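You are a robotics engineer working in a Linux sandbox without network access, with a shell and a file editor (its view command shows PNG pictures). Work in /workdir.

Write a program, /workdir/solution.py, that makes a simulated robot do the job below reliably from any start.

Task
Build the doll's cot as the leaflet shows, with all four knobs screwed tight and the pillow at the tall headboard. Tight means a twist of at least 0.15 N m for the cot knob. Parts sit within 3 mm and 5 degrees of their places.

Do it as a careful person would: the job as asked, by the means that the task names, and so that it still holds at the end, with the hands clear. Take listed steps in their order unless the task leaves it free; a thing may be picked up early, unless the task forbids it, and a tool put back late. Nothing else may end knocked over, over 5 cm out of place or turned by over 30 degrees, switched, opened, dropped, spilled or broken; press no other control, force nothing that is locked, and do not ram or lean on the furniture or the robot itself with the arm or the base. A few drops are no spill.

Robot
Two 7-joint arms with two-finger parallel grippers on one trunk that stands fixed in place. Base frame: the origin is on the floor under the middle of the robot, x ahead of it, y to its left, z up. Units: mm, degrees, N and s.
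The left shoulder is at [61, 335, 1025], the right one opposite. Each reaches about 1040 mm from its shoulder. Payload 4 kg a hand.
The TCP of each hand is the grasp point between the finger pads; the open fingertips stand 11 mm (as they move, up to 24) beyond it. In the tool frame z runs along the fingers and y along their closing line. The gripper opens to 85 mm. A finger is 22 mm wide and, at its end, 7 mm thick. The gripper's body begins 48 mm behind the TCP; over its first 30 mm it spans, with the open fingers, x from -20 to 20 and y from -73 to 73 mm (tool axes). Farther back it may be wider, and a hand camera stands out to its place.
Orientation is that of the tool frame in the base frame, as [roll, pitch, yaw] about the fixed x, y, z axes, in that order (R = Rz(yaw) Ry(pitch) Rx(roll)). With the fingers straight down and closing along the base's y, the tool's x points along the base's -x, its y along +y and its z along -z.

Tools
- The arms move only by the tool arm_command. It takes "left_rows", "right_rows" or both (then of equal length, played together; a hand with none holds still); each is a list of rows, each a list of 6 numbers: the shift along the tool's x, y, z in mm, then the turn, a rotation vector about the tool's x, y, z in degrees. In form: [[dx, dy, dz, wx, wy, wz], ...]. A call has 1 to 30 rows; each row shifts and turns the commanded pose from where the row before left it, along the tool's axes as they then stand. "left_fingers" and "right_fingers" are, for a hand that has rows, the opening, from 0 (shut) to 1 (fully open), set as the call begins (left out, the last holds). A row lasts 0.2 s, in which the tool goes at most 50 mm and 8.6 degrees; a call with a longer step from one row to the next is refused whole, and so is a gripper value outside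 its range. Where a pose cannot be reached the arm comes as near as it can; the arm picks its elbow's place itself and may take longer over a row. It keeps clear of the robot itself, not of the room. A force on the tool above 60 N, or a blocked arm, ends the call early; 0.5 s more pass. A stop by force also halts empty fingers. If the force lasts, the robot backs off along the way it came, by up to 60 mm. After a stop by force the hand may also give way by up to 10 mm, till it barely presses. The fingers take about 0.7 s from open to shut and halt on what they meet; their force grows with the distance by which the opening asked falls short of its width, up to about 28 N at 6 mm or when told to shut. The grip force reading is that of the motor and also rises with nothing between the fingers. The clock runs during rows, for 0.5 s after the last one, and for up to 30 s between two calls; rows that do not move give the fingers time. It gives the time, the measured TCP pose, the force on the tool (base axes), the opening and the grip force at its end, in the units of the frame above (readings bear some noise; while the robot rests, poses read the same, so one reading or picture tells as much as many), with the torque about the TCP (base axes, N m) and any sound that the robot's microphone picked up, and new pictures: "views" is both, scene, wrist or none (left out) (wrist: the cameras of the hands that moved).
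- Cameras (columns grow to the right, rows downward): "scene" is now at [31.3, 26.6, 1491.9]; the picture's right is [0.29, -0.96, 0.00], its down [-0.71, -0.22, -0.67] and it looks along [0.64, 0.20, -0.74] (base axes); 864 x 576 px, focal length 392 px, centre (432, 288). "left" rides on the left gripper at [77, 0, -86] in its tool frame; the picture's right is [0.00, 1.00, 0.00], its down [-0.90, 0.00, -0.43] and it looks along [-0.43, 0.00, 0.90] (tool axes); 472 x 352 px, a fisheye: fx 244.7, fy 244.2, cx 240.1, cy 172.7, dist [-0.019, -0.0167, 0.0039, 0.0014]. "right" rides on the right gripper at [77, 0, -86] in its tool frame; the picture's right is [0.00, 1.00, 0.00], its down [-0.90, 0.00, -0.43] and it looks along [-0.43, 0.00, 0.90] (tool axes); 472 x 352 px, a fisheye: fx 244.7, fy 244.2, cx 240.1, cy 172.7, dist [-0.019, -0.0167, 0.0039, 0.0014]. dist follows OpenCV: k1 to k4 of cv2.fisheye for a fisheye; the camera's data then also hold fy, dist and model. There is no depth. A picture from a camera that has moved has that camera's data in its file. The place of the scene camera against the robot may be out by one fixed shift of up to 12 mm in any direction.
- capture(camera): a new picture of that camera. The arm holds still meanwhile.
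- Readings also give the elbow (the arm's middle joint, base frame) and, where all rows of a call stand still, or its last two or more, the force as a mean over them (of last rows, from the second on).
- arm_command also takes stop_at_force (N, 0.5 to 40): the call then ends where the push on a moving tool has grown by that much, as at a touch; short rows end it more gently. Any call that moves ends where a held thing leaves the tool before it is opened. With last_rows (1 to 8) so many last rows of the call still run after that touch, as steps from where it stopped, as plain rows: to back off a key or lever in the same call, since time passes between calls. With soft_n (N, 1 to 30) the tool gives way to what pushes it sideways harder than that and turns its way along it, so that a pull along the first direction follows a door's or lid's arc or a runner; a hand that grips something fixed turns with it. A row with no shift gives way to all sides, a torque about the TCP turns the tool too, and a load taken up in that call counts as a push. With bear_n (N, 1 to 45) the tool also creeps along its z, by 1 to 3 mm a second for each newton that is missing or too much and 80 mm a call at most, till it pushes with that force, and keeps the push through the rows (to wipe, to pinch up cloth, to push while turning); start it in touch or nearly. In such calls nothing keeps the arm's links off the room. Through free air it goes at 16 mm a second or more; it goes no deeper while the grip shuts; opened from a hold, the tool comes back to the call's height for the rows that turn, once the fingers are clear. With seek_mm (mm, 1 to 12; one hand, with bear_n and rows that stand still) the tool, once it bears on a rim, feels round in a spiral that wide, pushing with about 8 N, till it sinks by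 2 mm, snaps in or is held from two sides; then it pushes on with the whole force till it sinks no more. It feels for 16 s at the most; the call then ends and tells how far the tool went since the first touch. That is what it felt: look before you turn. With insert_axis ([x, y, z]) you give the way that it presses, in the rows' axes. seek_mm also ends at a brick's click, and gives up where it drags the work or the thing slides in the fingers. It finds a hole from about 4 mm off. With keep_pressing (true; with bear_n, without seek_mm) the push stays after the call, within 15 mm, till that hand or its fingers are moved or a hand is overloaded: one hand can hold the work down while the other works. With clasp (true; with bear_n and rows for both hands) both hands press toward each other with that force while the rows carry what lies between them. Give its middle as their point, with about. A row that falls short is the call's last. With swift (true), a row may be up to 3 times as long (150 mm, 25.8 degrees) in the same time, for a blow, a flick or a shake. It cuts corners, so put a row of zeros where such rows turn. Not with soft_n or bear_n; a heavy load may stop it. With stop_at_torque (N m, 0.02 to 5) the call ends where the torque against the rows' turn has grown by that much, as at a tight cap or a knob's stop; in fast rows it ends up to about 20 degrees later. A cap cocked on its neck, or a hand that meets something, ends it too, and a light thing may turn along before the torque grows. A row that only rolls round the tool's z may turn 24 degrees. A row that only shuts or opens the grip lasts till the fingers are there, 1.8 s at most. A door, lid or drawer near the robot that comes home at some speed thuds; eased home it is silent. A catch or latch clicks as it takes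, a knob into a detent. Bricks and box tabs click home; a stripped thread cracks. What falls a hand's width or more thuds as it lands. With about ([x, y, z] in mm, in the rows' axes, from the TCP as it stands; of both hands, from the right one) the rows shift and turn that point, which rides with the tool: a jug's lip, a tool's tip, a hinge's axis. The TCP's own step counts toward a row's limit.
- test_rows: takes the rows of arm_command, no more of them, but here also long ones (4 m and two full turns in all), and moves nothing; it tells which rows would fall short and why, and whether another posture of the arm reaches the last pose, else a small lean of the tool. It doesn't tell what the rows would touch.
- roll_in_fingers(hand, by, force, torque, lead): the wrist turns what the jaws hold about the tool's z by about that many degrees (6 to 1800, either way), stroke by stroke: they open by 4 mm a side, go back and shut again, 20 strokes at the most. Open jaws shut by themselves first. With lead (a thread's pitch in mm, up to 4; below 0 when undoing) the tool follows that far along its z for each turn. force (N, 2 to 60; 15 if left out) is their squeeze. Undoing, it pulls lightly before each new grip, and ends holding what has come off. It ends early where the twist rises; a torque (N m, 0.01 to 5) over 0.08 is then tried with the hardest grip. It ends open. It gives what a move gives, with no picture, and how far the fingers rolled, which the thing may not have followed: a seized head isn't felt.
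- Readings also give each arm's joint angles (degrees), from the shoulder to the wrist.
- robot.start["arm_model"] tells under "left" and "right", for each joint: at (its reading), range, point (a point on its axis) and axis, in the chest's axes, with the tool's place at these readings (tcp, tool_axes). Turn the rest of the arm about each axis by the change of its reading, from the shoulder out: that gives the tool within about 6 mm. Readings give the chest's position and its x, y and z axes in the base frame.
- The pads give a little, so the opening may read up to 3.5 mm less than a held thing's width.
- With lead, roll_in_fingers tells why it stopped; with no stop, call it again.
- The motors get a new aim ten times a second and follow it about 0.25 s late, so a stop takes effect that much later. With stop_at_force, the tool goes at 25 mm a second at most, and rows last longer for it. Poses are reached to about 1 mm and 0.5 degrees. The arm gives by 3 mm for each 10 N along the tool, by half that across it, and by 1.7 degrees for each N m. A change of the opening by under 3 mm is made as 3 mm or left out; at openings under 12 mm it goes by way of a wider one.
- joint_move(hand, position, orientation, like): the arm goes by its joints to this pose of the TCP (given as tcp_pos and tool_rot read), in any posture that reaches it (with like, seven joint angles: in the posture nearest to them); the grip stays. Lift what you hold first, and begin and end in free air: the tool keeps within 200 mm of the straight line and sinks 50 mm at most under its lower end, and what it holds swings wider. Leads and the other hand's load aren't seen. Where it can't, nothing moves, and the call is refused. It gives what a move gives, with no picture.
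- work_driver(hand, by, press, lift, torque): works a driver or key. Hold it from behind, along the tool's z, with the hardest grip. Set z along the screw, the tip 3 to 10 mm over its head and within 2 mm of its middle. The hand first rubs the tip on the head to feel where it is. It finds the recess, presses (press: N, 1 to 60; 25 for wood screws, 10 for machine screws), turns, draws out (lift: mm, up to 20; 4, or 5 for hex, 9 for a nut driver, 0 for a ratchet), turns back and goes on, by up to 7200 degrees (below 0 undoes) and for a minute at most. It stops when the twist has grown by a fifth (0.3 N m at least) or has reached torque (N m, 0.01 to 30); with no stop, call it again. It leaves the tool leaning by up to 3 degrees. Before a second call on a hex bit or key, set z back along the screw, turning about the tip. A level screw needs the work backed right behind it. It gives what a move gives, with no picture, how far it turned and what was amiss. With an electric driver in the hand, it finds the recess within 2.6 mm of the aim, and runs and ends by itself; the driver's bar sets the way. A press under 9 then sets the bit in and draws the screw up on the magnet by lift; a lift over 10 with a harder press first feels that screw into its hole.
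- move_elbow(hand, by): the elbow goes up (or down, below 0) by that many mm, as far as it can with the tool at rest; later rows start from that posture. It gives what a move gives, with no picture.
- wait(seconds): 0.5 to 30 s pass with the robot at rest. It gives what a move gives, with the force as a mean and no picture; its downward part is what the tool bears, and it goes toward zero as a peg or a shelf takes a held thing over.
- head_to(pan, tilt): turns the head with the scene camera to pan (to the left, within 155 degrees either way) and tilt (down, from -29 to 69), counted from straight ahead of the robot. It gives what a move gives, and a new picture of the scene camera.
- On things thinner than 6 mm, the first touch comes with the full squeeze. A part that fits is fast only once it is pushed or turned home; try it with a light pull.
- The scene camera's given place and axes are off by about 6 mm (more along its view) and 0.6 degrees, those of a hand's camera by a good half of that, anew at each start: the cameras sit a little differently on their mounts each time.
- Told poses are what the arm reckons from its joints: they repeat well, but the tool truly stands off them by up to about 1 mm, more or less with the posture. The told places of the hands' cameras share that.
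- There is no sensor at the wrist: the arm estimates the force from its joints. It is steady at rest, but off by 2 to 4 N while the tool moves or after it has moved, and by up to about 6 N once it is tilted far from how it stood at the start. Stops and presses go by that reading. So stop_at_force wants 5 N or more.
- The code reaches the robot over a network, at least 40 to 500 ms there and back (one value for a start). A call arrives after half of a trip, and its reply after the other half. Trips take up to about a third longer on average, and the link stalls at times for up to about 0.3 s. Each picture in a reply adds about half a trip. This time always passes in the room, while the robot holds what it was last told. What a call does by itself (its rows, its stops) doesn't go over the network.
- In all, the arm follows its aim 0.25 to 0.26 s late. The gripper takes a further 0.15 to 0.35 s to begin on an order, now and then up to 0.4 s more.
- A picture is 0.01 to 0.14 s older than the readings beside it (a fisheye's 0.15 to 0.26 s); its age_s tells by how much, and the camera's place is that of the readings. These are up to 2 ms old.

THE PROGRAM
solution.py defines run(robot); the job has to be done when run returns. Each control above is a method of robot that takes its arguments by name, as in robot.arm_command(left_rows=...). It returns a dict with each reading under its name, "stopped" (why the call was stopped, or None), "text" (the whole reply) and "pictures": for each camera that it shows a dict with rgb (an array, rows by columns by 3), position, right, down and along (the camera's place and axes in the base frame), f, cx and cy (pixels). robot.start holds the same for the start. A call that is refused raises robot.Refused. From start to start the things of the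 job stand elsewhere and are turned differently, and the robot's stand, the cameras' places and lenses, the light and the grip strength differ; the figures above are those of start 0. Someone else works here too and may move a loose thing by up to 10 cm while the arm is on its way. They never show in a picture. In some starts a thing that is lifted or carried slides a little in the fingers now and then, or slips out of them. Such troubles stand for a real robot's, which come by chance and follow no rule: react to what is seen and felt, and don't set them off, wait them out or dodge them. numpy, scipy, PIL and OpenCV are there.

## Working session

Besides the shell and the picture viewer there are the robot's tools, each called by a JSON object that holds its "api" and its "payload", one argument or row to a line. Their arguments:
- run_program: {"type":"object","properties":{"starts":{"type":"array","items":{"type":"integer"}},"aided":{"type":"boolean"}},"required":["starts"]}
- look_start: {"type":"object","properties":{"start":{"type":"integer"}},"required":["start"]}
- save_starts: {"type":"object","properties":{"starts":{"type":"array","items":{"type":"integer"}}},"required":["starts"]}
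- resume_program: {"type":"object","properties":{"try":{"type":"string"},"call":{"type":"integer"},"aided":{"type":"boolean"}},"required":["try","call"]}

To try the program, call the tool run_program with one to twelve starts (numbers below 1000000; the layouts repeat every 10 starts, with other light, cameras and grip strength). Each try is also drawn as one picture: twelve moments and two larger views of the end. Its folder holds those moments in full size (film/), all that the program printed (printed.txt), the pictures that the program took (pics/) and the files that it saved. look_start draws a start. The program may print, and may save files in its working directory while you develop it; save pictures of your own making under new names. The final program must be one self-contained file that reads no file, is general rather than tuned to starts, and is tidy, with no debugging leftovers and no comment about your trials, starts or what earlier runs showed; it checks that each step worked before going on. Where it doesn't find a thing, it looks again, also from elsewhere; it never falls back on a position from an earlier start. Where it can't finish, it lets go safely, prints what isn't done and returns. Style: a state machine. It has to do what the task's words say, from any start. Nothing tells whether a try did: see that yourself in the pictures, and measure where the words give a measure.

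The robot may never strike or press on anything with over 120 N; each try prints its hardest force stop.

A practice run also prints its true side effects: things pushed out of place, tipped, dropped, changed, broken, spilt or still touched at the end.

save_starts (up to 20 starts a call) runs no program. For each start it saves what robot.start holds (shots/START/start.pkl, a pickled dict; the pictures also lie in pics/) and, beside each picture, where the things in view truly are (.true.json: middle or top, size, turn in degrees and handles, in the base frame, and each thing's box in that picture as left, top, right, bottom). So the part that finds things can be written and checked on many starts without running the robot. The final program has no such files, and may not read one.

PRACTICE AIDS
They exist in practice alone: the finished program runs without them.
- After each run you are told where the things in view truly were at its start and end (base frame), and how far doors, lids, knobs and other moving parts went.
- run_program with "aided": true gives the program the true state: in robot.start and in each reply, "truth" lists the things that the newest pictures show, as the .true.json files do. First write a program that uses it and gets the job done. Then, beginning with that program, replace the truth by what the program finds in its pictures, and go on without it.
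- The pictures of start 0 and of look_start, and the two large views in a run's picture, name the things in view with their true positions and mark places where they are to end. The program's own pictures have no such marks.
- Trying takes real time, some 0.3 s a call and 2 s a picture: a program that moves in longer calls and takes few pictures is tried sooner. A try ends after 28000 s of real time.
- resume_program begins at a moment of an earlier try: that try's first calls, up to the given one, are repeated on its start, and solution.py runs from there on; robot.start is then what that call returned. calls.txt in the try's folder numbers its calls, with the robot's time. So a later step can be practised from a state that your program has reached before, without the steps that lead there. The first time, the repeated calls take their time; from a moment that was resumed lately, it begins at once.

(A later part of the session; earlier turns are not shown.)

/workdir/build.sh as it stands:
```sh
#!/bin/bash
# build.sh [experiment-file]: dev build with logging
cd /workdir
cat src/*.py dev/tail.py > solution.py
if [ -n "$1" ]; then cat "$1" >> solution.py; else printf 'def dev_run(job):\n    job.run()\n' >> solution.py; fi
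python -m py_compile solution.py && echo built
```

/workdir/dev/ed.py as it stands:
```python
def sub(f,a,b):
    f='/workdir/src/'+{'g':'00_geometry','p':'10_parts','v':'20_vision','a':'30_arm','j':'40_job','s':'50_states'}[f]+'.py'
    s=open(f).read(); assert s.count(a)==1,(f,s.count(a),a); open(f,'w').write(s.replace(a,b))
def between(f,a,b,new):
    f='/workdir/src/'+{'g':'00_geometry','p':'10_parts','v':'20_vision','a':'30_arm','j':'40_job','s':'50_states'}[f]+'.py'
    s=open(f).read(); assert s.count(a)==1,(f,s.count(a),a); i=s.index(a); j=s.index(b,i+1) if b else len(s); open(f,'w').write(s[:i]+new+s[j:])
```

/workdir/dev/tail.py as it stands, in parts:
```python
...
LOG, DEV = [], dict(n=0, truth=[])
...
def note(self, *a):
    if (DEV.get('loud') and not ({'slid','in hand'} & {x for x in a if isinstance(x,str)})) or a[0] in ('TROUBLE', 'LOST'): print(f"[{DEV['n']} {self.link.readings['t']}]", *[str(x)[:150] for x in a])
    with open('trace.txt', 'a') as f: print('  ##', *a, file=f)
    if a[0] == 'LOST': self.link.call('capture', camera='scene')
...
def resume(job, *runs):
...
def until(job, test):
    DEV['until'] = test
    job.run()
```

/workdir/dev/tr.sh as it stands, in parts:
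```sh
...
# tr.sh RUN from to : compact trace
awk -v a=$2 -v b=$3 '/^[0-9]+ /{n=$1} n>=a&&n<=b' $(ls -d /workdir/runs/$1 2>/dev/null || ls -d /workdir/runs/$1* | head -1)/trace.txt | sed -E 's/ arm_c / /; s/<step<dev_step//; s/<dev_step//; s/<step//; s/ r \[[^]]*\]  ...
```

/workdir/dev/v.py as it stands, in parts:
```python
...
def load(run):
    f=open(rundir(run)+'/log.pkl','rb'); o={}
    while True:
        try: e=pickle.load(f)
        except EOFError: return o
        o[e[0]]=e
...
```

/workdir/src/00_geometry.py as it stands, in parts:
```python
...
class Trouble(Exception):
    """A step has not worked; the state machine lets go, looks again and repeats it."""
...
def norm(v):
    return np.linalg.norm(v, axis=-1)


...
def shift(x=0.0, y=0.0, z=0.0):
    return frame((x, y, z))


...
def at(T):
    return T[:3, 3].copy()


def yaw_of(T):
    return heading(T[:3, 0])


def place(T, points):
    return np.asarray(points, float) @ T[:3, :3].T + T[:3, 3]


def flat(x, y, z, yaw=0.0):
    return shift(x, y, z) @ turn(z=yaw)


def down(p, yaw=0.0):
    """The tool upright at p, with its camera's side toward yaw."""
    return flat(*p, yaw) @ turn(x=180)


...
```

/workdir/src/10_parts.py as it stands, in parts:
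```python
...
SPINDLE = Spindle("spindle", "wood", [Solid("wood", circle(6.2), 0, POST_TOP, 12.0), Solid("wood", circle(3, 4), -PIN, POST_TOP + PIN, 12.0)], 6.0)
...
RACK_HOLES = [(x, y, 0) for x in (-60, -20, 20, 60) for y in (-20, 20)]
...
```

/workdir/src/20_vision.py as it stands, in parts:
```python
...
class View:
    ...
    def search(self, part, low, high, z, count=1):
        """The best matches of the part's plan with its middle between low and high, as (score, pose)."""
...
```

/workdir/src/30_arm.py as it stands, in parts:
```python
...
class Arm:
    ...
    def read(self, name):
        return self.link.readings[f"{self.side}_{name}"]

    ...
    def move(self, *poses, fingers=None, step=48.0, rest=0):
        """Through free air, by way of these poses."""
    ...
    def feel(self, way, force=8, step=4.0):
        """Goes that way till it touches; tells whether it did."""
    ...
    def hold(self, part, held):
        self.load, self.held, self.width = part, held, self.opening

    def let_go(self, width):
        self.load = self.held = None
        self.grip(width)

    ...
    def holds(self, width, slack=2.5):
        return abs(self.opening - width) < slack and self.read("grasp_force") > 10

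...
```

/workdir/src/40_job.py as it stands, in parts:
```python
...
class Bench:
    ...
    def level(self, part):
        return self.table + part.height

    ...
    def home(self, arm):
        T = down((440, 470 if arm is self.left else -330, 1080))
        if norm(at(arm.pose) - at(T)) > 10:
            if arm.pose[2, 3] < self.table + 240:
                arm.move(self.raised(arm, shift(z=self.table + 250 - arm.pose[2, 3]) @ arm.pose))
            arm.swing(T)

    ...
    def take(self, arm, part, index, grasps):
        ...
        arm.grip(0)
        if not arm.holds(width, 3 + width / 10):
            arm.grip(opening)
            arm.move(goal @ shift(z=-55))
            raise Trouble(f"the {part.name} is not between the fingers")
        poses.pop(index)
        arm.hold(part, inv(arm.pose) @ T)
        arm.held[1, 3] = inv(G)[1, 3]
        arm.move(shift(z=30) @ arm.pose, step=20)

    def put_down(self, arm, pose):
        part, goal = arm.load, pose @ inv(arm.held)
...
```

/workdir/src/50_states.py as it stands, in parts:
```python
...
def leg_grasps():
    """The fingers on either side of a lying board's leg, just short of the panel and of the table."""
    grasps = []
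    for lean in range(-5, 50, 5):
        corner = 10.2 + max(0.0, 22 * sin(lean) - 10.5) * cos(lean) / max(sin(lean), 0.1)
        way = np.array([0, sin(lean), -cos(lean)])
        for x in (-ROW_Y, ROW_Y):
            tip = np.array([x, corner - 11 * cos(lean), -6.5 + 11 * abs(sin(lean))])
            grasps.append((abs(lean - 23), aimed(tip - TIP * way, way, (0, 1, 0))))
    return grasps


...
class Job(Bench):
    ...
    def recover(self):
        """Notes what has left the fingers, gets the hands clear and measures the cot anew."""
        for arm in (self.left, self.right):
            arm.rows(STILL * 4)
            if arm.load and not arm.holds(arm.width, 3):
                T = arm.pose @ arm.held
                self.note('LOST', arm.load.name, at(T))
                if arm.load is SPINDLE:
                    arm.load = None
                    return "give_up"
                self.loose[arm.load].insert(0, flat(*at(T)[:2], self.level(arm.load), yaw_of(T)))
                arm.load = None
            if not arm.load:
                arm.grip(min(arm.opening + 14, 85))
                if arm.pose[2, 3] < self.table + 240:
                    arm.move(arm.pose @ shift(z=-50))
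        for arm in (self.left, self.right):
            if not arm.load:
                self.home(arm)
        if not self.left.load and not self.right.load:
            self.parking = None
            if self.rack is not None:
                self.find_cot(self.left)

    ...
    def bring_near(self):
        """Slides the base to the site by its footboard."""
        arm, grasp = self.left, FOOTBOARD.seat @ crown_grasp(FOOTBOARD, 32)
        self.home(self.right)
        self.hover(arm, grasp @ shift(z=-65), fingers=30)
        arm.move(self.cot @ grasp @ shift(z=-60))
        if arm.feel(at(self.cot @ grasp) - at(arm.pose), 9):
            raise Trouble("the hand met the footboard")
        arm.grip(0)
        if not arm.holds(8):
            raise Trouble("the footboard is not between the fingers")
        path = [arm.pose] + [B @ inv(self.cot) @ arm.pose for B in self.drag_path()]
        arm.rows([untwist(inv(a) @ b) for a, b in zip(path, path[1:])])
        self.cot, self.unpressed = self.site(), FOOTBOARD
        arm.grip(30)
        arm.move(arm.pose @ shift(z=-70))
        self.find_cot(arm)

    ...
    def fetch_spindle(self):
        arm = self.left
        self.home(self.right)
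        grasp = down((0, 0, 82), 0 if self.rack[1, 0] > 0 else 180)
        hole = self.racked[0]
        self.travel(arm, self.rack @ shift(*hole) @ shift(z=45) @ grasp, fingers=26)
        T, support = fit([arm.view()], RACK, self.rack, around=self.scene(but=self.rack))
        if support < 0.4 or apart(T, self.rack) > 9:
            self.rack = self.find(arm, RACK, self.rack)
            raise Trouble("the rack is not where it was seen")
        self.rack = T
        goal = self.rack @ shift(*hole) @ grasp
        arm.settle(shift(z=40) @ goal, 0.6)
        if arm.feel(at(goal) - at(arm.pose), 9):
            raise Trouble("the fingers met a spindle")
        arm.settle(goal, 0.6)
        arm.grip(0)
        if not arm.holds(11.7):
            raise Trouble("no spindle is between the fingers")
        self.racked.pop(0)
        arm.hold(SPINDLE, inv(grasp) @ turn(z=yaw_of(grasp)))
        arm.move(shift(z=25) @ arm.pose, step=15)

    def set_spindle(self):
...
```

```bash
cd /workdir/dev && python - <<'E'
exec(open('ed.py').read())
sub('s',"grasps.append((abs(lean - 23), ","grasps.append((abs(lean - 23) + 15 * (lean < 5), ")
E
cd .. && ls runs/036_start49; grep -l "left the tool\|leaves the tool\|left the" runs/*/trace.txt; for f in $(grep -l "left the tool\|left the" runs/*/trace.txt); do echo $f; grep -B2 -A1 -m1 "left the" $f | grep -v "truth\|fit " | sed -E 's/ M \[[^]]*\]//; s/ j \[[^]]*\]//; s/<step<dev_step//' | cut -c1-330; done
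```

```text
calls.txt
film
film.png
log.pkl
pics
printed.txt
solution.py
states.pkl
trace.txt
runs/012_start1/trace.txt
runs/024_start22/trace.txt
runs/024_start3/trace.txt
runs/036_start49/trace.txt
runs/012_start1/trace.txt
32 86.5 l arm_c move<settle<take<park_rails  p [574.6, 247.2, 767.0] r [-179.7, 0.0, -90.7] F [0.7, 1.4, 1.1] op 36.0 0.0  
33 88.1 l arm_c grip<take<park_rails {'left_fingers': 0.0} p [574.6, 247.3, 767.0] r [-179.7, 0.0, -90.7] F [0.8, 1.2, 1.2] op 16.1 23.4  
34 89.5 l arm_c move<take<park_rails  p [574.7, 246.7, 797.1] r [-179.7, 0.0, -90.7] F [1.6, -0.1, 2.1] op 0.0 17.9 stopped in row 2 (left hand): the held thing left the tool; the commanded pose is now the measured one 
runs/024_start22/trace.txt
32 83.2 l arm_c move<take<ferry<clear_way  p [620.6, 249.5, 796.7] r [179.9, 0.2, -90.3] F [-1.6, -2.0, 1.2] op 15.9 31.0  
  ## == park
33 84.5 l arm_c move<travel<put_down<park  p [619.8, 250.7, 938.7] r [180.0, 0.3, -90.3] F [0.5, -1.6, 0.4] op 0.0 24.5 stopped in row 4 (left hand): the held thing left the tool; the commanded pose is now the measured one {'heard': 'thud'}
  ## TROUBLE park the left hand was stopped: stopped in row 4 (left hand): the held thing left the tool; the commanded pose is now the measured one
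runs/024_start3/trace.txt
54 120.5 l arm_c move<take<ferry<clear_way  p [544.9, 229.1, 796.4] r [-179.9, 0.1, -82.2] F [-0.2, 0.5, 0.1] op 15.9 24.7  
  ## == park
55 121.8 l arm_c move<travel<put_down<park  p [544.1, 228.6, 937.5] r [-179.8, 0.0, -82.2] F [0.4, 0.0, -0.2] op 0.0 18.7 stopped in row 4 (left hand): the held thing left the tool; the commanded pose is now the measured one {'heard': 'thud'}
  ## TROUBLE park the left hand was stopped: stopped in row 4 (left hand): the held thing left the tool; the commanded pose is now the measured one
runs/036_start49/trace.txt
180 336.3 l arm_c move<fetch_spindle  p [619.8, 446.3, 863.4] r [-180.0, -0.1, 89.8] F [-0.9, 1.9, 0.0] op 11.9 6.4  
  ## == set_spindle
181 338.6 l arm_c move<travel<hover<plug<set_spindle  p [672.6, 245.8, 1004.4] r [179.9, -0.1, 91.0] F [-1.0, -1.3, -0.3] op 0.0 21.5 stopped in row 9 (left hand): the held thing left the tool; the commanded pose is now the measured one {'heard': 'thud'}
  ## TROUBLE set_spindle the left hand was stopped: stopped in row 9 (left hand): the held thing left the tool; the commanded pose is now the measured one
```

```bash
cd /workdir && grep -E "^(17[6-9]|18[0-3]) " runs/036_start49/trace.txt | sed -E 's/ M \[[^]]*\]//; s/ j \[[^]]*\]//; s/<step<dev_step//' | cut -c1-200; python - <<'E'
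import re,glob
# grip force readings while holding something, per run: look for dips
for f in sorted(glob.glob('/workdir/runs/03[56]_*/trace.txt')+glob.glob('/workdir/runs/024_*/trace.txt')):
    dips=[]; slid=[]; fs=[]
    for l in open(f):
        m=re.match(r'(\d+) \S+ (\w) \S+ (\S+) .* op (\S+) (\S+) j',l)
        if m and re.search('plug|put_down|move<fetch_spindle|^move<take',m[3]) and 7<float(m[4])<25 and 'let_go' not in m[3]:
            g=float(m[5]); fs.append(g)
            if g<18: dips.append((int(m[1]),m[3][:20],float(m[4]),g))
        m=re.match(r'  ## (\w+) slid (\S+)',l)
        if m and abs(float(m[2]))>2.4: slid.append((m[1],m[2]))
    import numpy as np
    print(f.split('/')[3],np.percentile(fs,[1,50,99]).round() if fs else '',dips[:4],slid[:6])
E
```

```text
176 332.1 l arm_c move<settle<fetch_spindle  p [620.5, 446.4, 838.8] r [-180.0, -0.1, 90.3] F [-0.6, 1.3, 1.3] op 26.1 0.0  
177 333.1 l arm_c move<settle<fetch_spindle  p [620.1, 446.4, 837.6] r [-180.0, -0.1, 90.3] F [1.0, 1.5, 0.7] op 26.1 0.1  
178 334.1 l arm_c move<settle<fetch_spindle  p [620.4, 446.3, 838.7] r [-180.0, -0.1, 89.8] F [2.1, 1.1, 0.2] op 26.1 0.1  
179 335.3 l arm_c grip<fetch_spindle {'left_fingers': 0.0} p [620.4, 446.3, 838.7] r [-180.0, -0.1, 89.8] F [2.0, 1.2, 0.1] op 11.9 26.2  
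180 336.3 l arm_c move<fetch_spindle  p [619.8, 446.3, 863.4] r [-180.0, -0.1, 89.8] F [-0.9, 1.9, 0.0] op 11.9 6.4  
181 338.6 l arm_c move<travel<hover<plug<set_spindle  p [672.6, 245.8, 1004.4] r [179.9, -0.1, 91.0] F [-1.0, -1.3, -0.3] op 0.0 21.5 stopped in row 9 (left hand): the held thing left the tool; the co
182 340.0 l arm_c recover  p [672.5, 245.6, 1004.4] r [179.9, -0.1, 91.0] F [-0.4, -0.9, 0.6] op 0.0 22.3  
183 340.0 s captu note<recover  p [672.5, 245.6, 1004.4] r [179.9, -0.1, 91.0] F [-0.4, -0.9, 0.6] op 0.0 22.3  {'taken': ''}
024_start1 [22. 23. 23.] [] []
024_start20 [37. 38. 38.] [] [('headboard', '-2.7')]
024_start21 [29. 29. 29.] [] []
024_start22 [30. 31. 32.] [] []
024_start23 [27. 28. 28.] [] []
024_start24 [24. 24. 24.] [] []
024_start25 [42. 43. 43.] [] []
024_start26 [39. 40. 40.] [] [('headboard', '5.1')]
024_start27 [23. 24. 24.] [] [('headboard', '-2.6')]
024_start28 [25. 26. 26.] [] []
024_start29 [21. 22. 22.] [] [('headboard', '-2.6')]
024_start3 [25. 25. 25.] [] []
035_start30 [29. 30. 31.] [] []
035_start31 [35. 36. 36.] [] [('rail', '2.5')]
035_start32 [21. 22. 23.] [] []
035_start33 [42. 43. 43.] [] []
035_start34 [33. 34. 34.] [] []
035_start35 [28. 29. 30.] [] []
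035_start36 [26. 27. 27.] [] [('footboard', '-6.5'), ('footboard', '11.0')]
035_start37 [27. 28. 28.] [] []
035_start38 [39. 40. 40.] [] []
035_start39 [31. 32. 32.] [] []
036_start40 [27. 28. 28.] [] []
036_start41 [22. 23. 23.] [] []
036_start42 [35. 36. 36.] [] []
036_start43 [34. 35. 35.] [] []
036_start44 [27. 28. 28.] [] []
036_start45 [36. 37. 37.] [] []
036_start46 [43. 44. 44.] [] [('rail', '-9.5'), ('rail', '-12.2'), ('rail', '9.3'), ('rail', '2.9'), ('rail', '-4.8'), ('rail', '4.1')]
036_start47 [42. 43. 43.] [] []
036_start48 [43. 44. 44.] [] []
036_start49 [12. 27. 28.] [(180, 'move<fetch_spindle<s', 11.9, 6.4)] []
036_start55 [39. 40. 40.] [] []
036_start58 [43. 44. 44.] [] []
```

```bash
cd /workdir/dev && python - <<'E'
exec(open('ed.py').read())
sub('j','''        arm.move(shift(z=30) @ arm.pose, step=20)

''','''        self.lift(arm)

    def lift(self, arm):
        """Lifts what has just been gripped, and sets it back if the grip does not hold."""
        start = arm.pose
        arm.move(shift(z=28) @ start, step=15)
        if not arm.holds(arm.width):
            arm.feel(at(start) - at(arm.pose), 6)
            self.lose(arm)
            raise Trouble("the grip does not hold")

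    def lose(self, arm):
        """Opens the fingers, and notes what they held as loose where it was last."""
        part, T = arm.load, arm.pose @ arm.held
        self.note('LOST', part.name, at(T))
        arm.let_go(arm.width + 14)
        if part is SPINDLE:
            self.racked += [hole for hole in RACK_HOLES if norm(place(self.rack, hole) - at(T)) < 12]
        else:
            self.loose[part].insert(0, flat(*at(T)[:2], self.level(part), yaw_of(T)))

''')
sub('s','''                T = arm.pose @ arm.held
                self.note('LOST', arm.load.name, at(T))
                if arm.load is SPINDLE:
                    arm.load = None
                    return "give_up"
                self.loose[arm.load].insert(0, flat(*at(T)[:2], self.level(arm.load), yaw_of(T)))
                arm.load = None
''','''                self.lose(arm)
''')
sub('s',"        arm.move(shift(z=25) @ arm.pose, step=15)\n","        self.lift(arm)\n")
sub('s','''        if not arm.holds(11.7):
            raise Trouble("no spindle is between the fingers")
        self.racked.pop(0)
''','''        self.racked.pop(0)
        if not arm.holds(11.7):
            raise Trouble("no spindle is between the fingers")
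''')
sub('s','''        self.home(self.right)
        grasp = down((0, 0, 82)''','''        self.home(self.right)
        if not self.racked:
            raise Trouble("a spindle is missing")
        grasp = down((0, 0, 82)''')
E
cd .. && cat > dev/e8.py <<'E'
def dev_run(job):
    DEV['loud']=1
    resume(job,'036_start49')
    n=len(job.spindles)
    until(job, lambda: len(job.spindles)>=n+2)
E
./build.sh dev/e8.py; awk '/^[0-9]+ /{n=$1} /== fetch_spindle/{printf "%s ", n}' runs/036_start49/trace.txt
```

```text
built
166 
```

{"api": "resume_program", "payload": {
  "try": "036_start49",
  "call": 166,
  "aided": true
}}

```text
start 49: the program ran to its end; ended at 421 s after 67 calls; force stops 0; side effects: none; picture: runs/039_start49/film.png
truly, at the start (base frame, mm): cot base middle [739.0, 268.0, 764.0], turned -89.0 degrees; cot headboard middle [811.0, 508.0, 748.0], turned -171.0 degrees; cot footboard middle [826.0, -28.0, 748.0], turned -177.0 degrees; cot spindle middle [580.0, 565.0, 798.0], turned -90.0 degrees; cot spindle middle [580.0, 525.0, 798.0], turned -90.0 degrees; cot spindle middle [580.0, 485.0, 798.0], turned -90.0 degrees; cot spindle middle [580.0, 445.0, 798.0], turned -90.0 degrees; cot spindle middle [620.0, 565.0, 798.0], turned -90.0 degrees; cot spindle middle [620.0, 525.0, 798.0], turned -90.0 degrees; cot spindle middle [620.0, 485.0, 798.0], turned -90.0 degrees; cot spindle middle [620.0, 445.0, 798.0], turned -90.0 degrees; cot rail middle [550.0, 259.0, 747.0], turned -81.0 degrees; cot rail middle [632.0, 143.0, 747.0], turned -90.0 degrees; cot pillow middle [564.0, -94.0, 751.0], turned 42.0 degrees; cot knob middle [550.0, 63.0, 754.0], turned -166.0 degrees; cot knob middle [689.0, -53.0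, 754.0], turned -93.0 degrees
truly, at the end (base frame, mm): cot base middle [620.0, 264.0, 764.0], turned -89.0 degrees; cot headboard middle [623.0, 143.0, 828.0], turned -89.0 degrees; cot footboard middle [618.0, 387.0, 820.0], turned 91.0 degrees; cot spindle middle [580.0, 525.0, 798.0], turned -90.0 degrees; cot spindle middle [580.0, 485.0, 798.0], turned -90.0 degrees; cot spindle middle [688.0, 193.0, 814.0], turned -89.0 degrees; cot spindle middle [620.0, 565.0, 798.0], turned -90.0 degrees; cot spindle middle [620.0, 525.0, 798.0], turned -90.0 degrees; cot spindle middle [687.0, 241.0, 814.0], turned -89.0 degrees; cot spindle middle [857.0, 189.0, 746.0], turned -46.0 degrees; cot rail middle [585.0, 741.0, 747.0], turned 90.0 degrees; cot rail middle [537.0, 741.0, 747.0], turned -90.0 degrees; cot pillow middle [564.0, -94.0, 751.0], turned 42.0 degrees; cot knob middle [550.0, 63.0, 754.0], turned -166.0 degrees; cot knob middle [689.0, -53.0, 754.0], turned -93.0 degrees; cot knob middle [757.0, 81.0, 754.0], turned -179.0 degrees
restored state of call 166
036_start49 166 fetch_spindle 0.28
[166 316.6] == fetch_spindle
[181 337.3] == set_spindle
[182 339.6] TROUBLE set_spindle the left hand was stopped: stopped in row 9 (left hand): the held thing left the tool; the commanded pose is now the measured one
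[182 339.6] == recover
[183 341.0] LOST spindle [672.08 244.59 921.5 ]
[191 356.0] == fetch_spindle
[199 368.8] == set_spindle
[211 388.0] high [-0.2  0.5  0.2] [-3.2, 1.7, 2.3]
[213 390.2] == fetch_spindle
[222 402.9] == set_spindle
[231 419.0] high [-0.4  0.1 -0.2] [-0.4, 1.4, 1.5]
END ['spindles (6)', 'rails (2)', 'knobs (4)', 'pillow (1)']
```

```bash
cd /workdir && grep -E "^(17[8-9]|18[0-4]) " runs/039_start49/trace.txt | sed -E 's/ M \[[^]]*\]//; s/ j \[[^]]*\]//; s/<step<dev_step//' | cut -c1-200; grep -i "side\|drop" runs/036_start49/*.txt | head -3
```

```text
178 334.1 l arm_c move<settle<fetch_spindle  p [619.5, 446.2, 837.3] r [-179.9, -0.1, 90.1] F [2.1, 0.8, 0.8] op 26.1 0.0  
179 335.1 l arm_c move<settle<fetch_spindle  p [620.8, 445.2, 838.4] r [179.7, 0.1, 90.1] F [0.7, 2.0, 1.0] op 26.1 0.0  
180 336.3 l arm_c grip<fetch_spindle {'left_fingers': 0.0} p [620.7, 445.3, 838.3] r [179.7, 0.1, 90.1] F [0.7, 2.1, 1.0] op 11.9 26.5  
181 337.3 l arm_c move<lift<fetch_spindle  p [620.5, 445.5, 866.7] r [179.7, 0.1, 90.1] F [0.6, 0.3, 2.2] op 11.9 15.1  
182 339.6 l arm_c move<travel<hover<plug<set_spindle  p [671.8, 244.3, 1003.5] r [179.8, -0.2, 90.7] F [-0.8, -0.1, 0.7] op 0.0 21.9 stopped in row 9 (left hand): the held thing left the tool; the com
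183 341.0 l arm_c recover  p [671.8, 244.3, 1003.5] r [179.8, -0.2, 90.7] F [-1.2, 0.2, 1.6] op 0.0 22.1  
184 341.0 s captu note<lose<recover  p [671.8, 244.3, 1003.5] r [179.8, -0.2, 90.7] F [-1.2, 0.2, 1.6] op 0.0 22.1  {'taken': ''}
```

```bash
cd /workdir/dev && python - <<'E'
exec(open('ed.py').read())
sub('j','''        start = arm.pose
        arm.move(shift(z=28) @ start, step=15)
        if not arm.holds(arm.width):''','''        start, force = arm.pose, arm.read("grasp_force")
        arm.move(shift(z=28) @ start, step=15)
        if not arm.holds(arm.width) or arm.read("grasp_force") < 0.85 * force:''')
E
cd .. && ./build.sh && cp -r src old/src_ctx7a
```

```text
built
```

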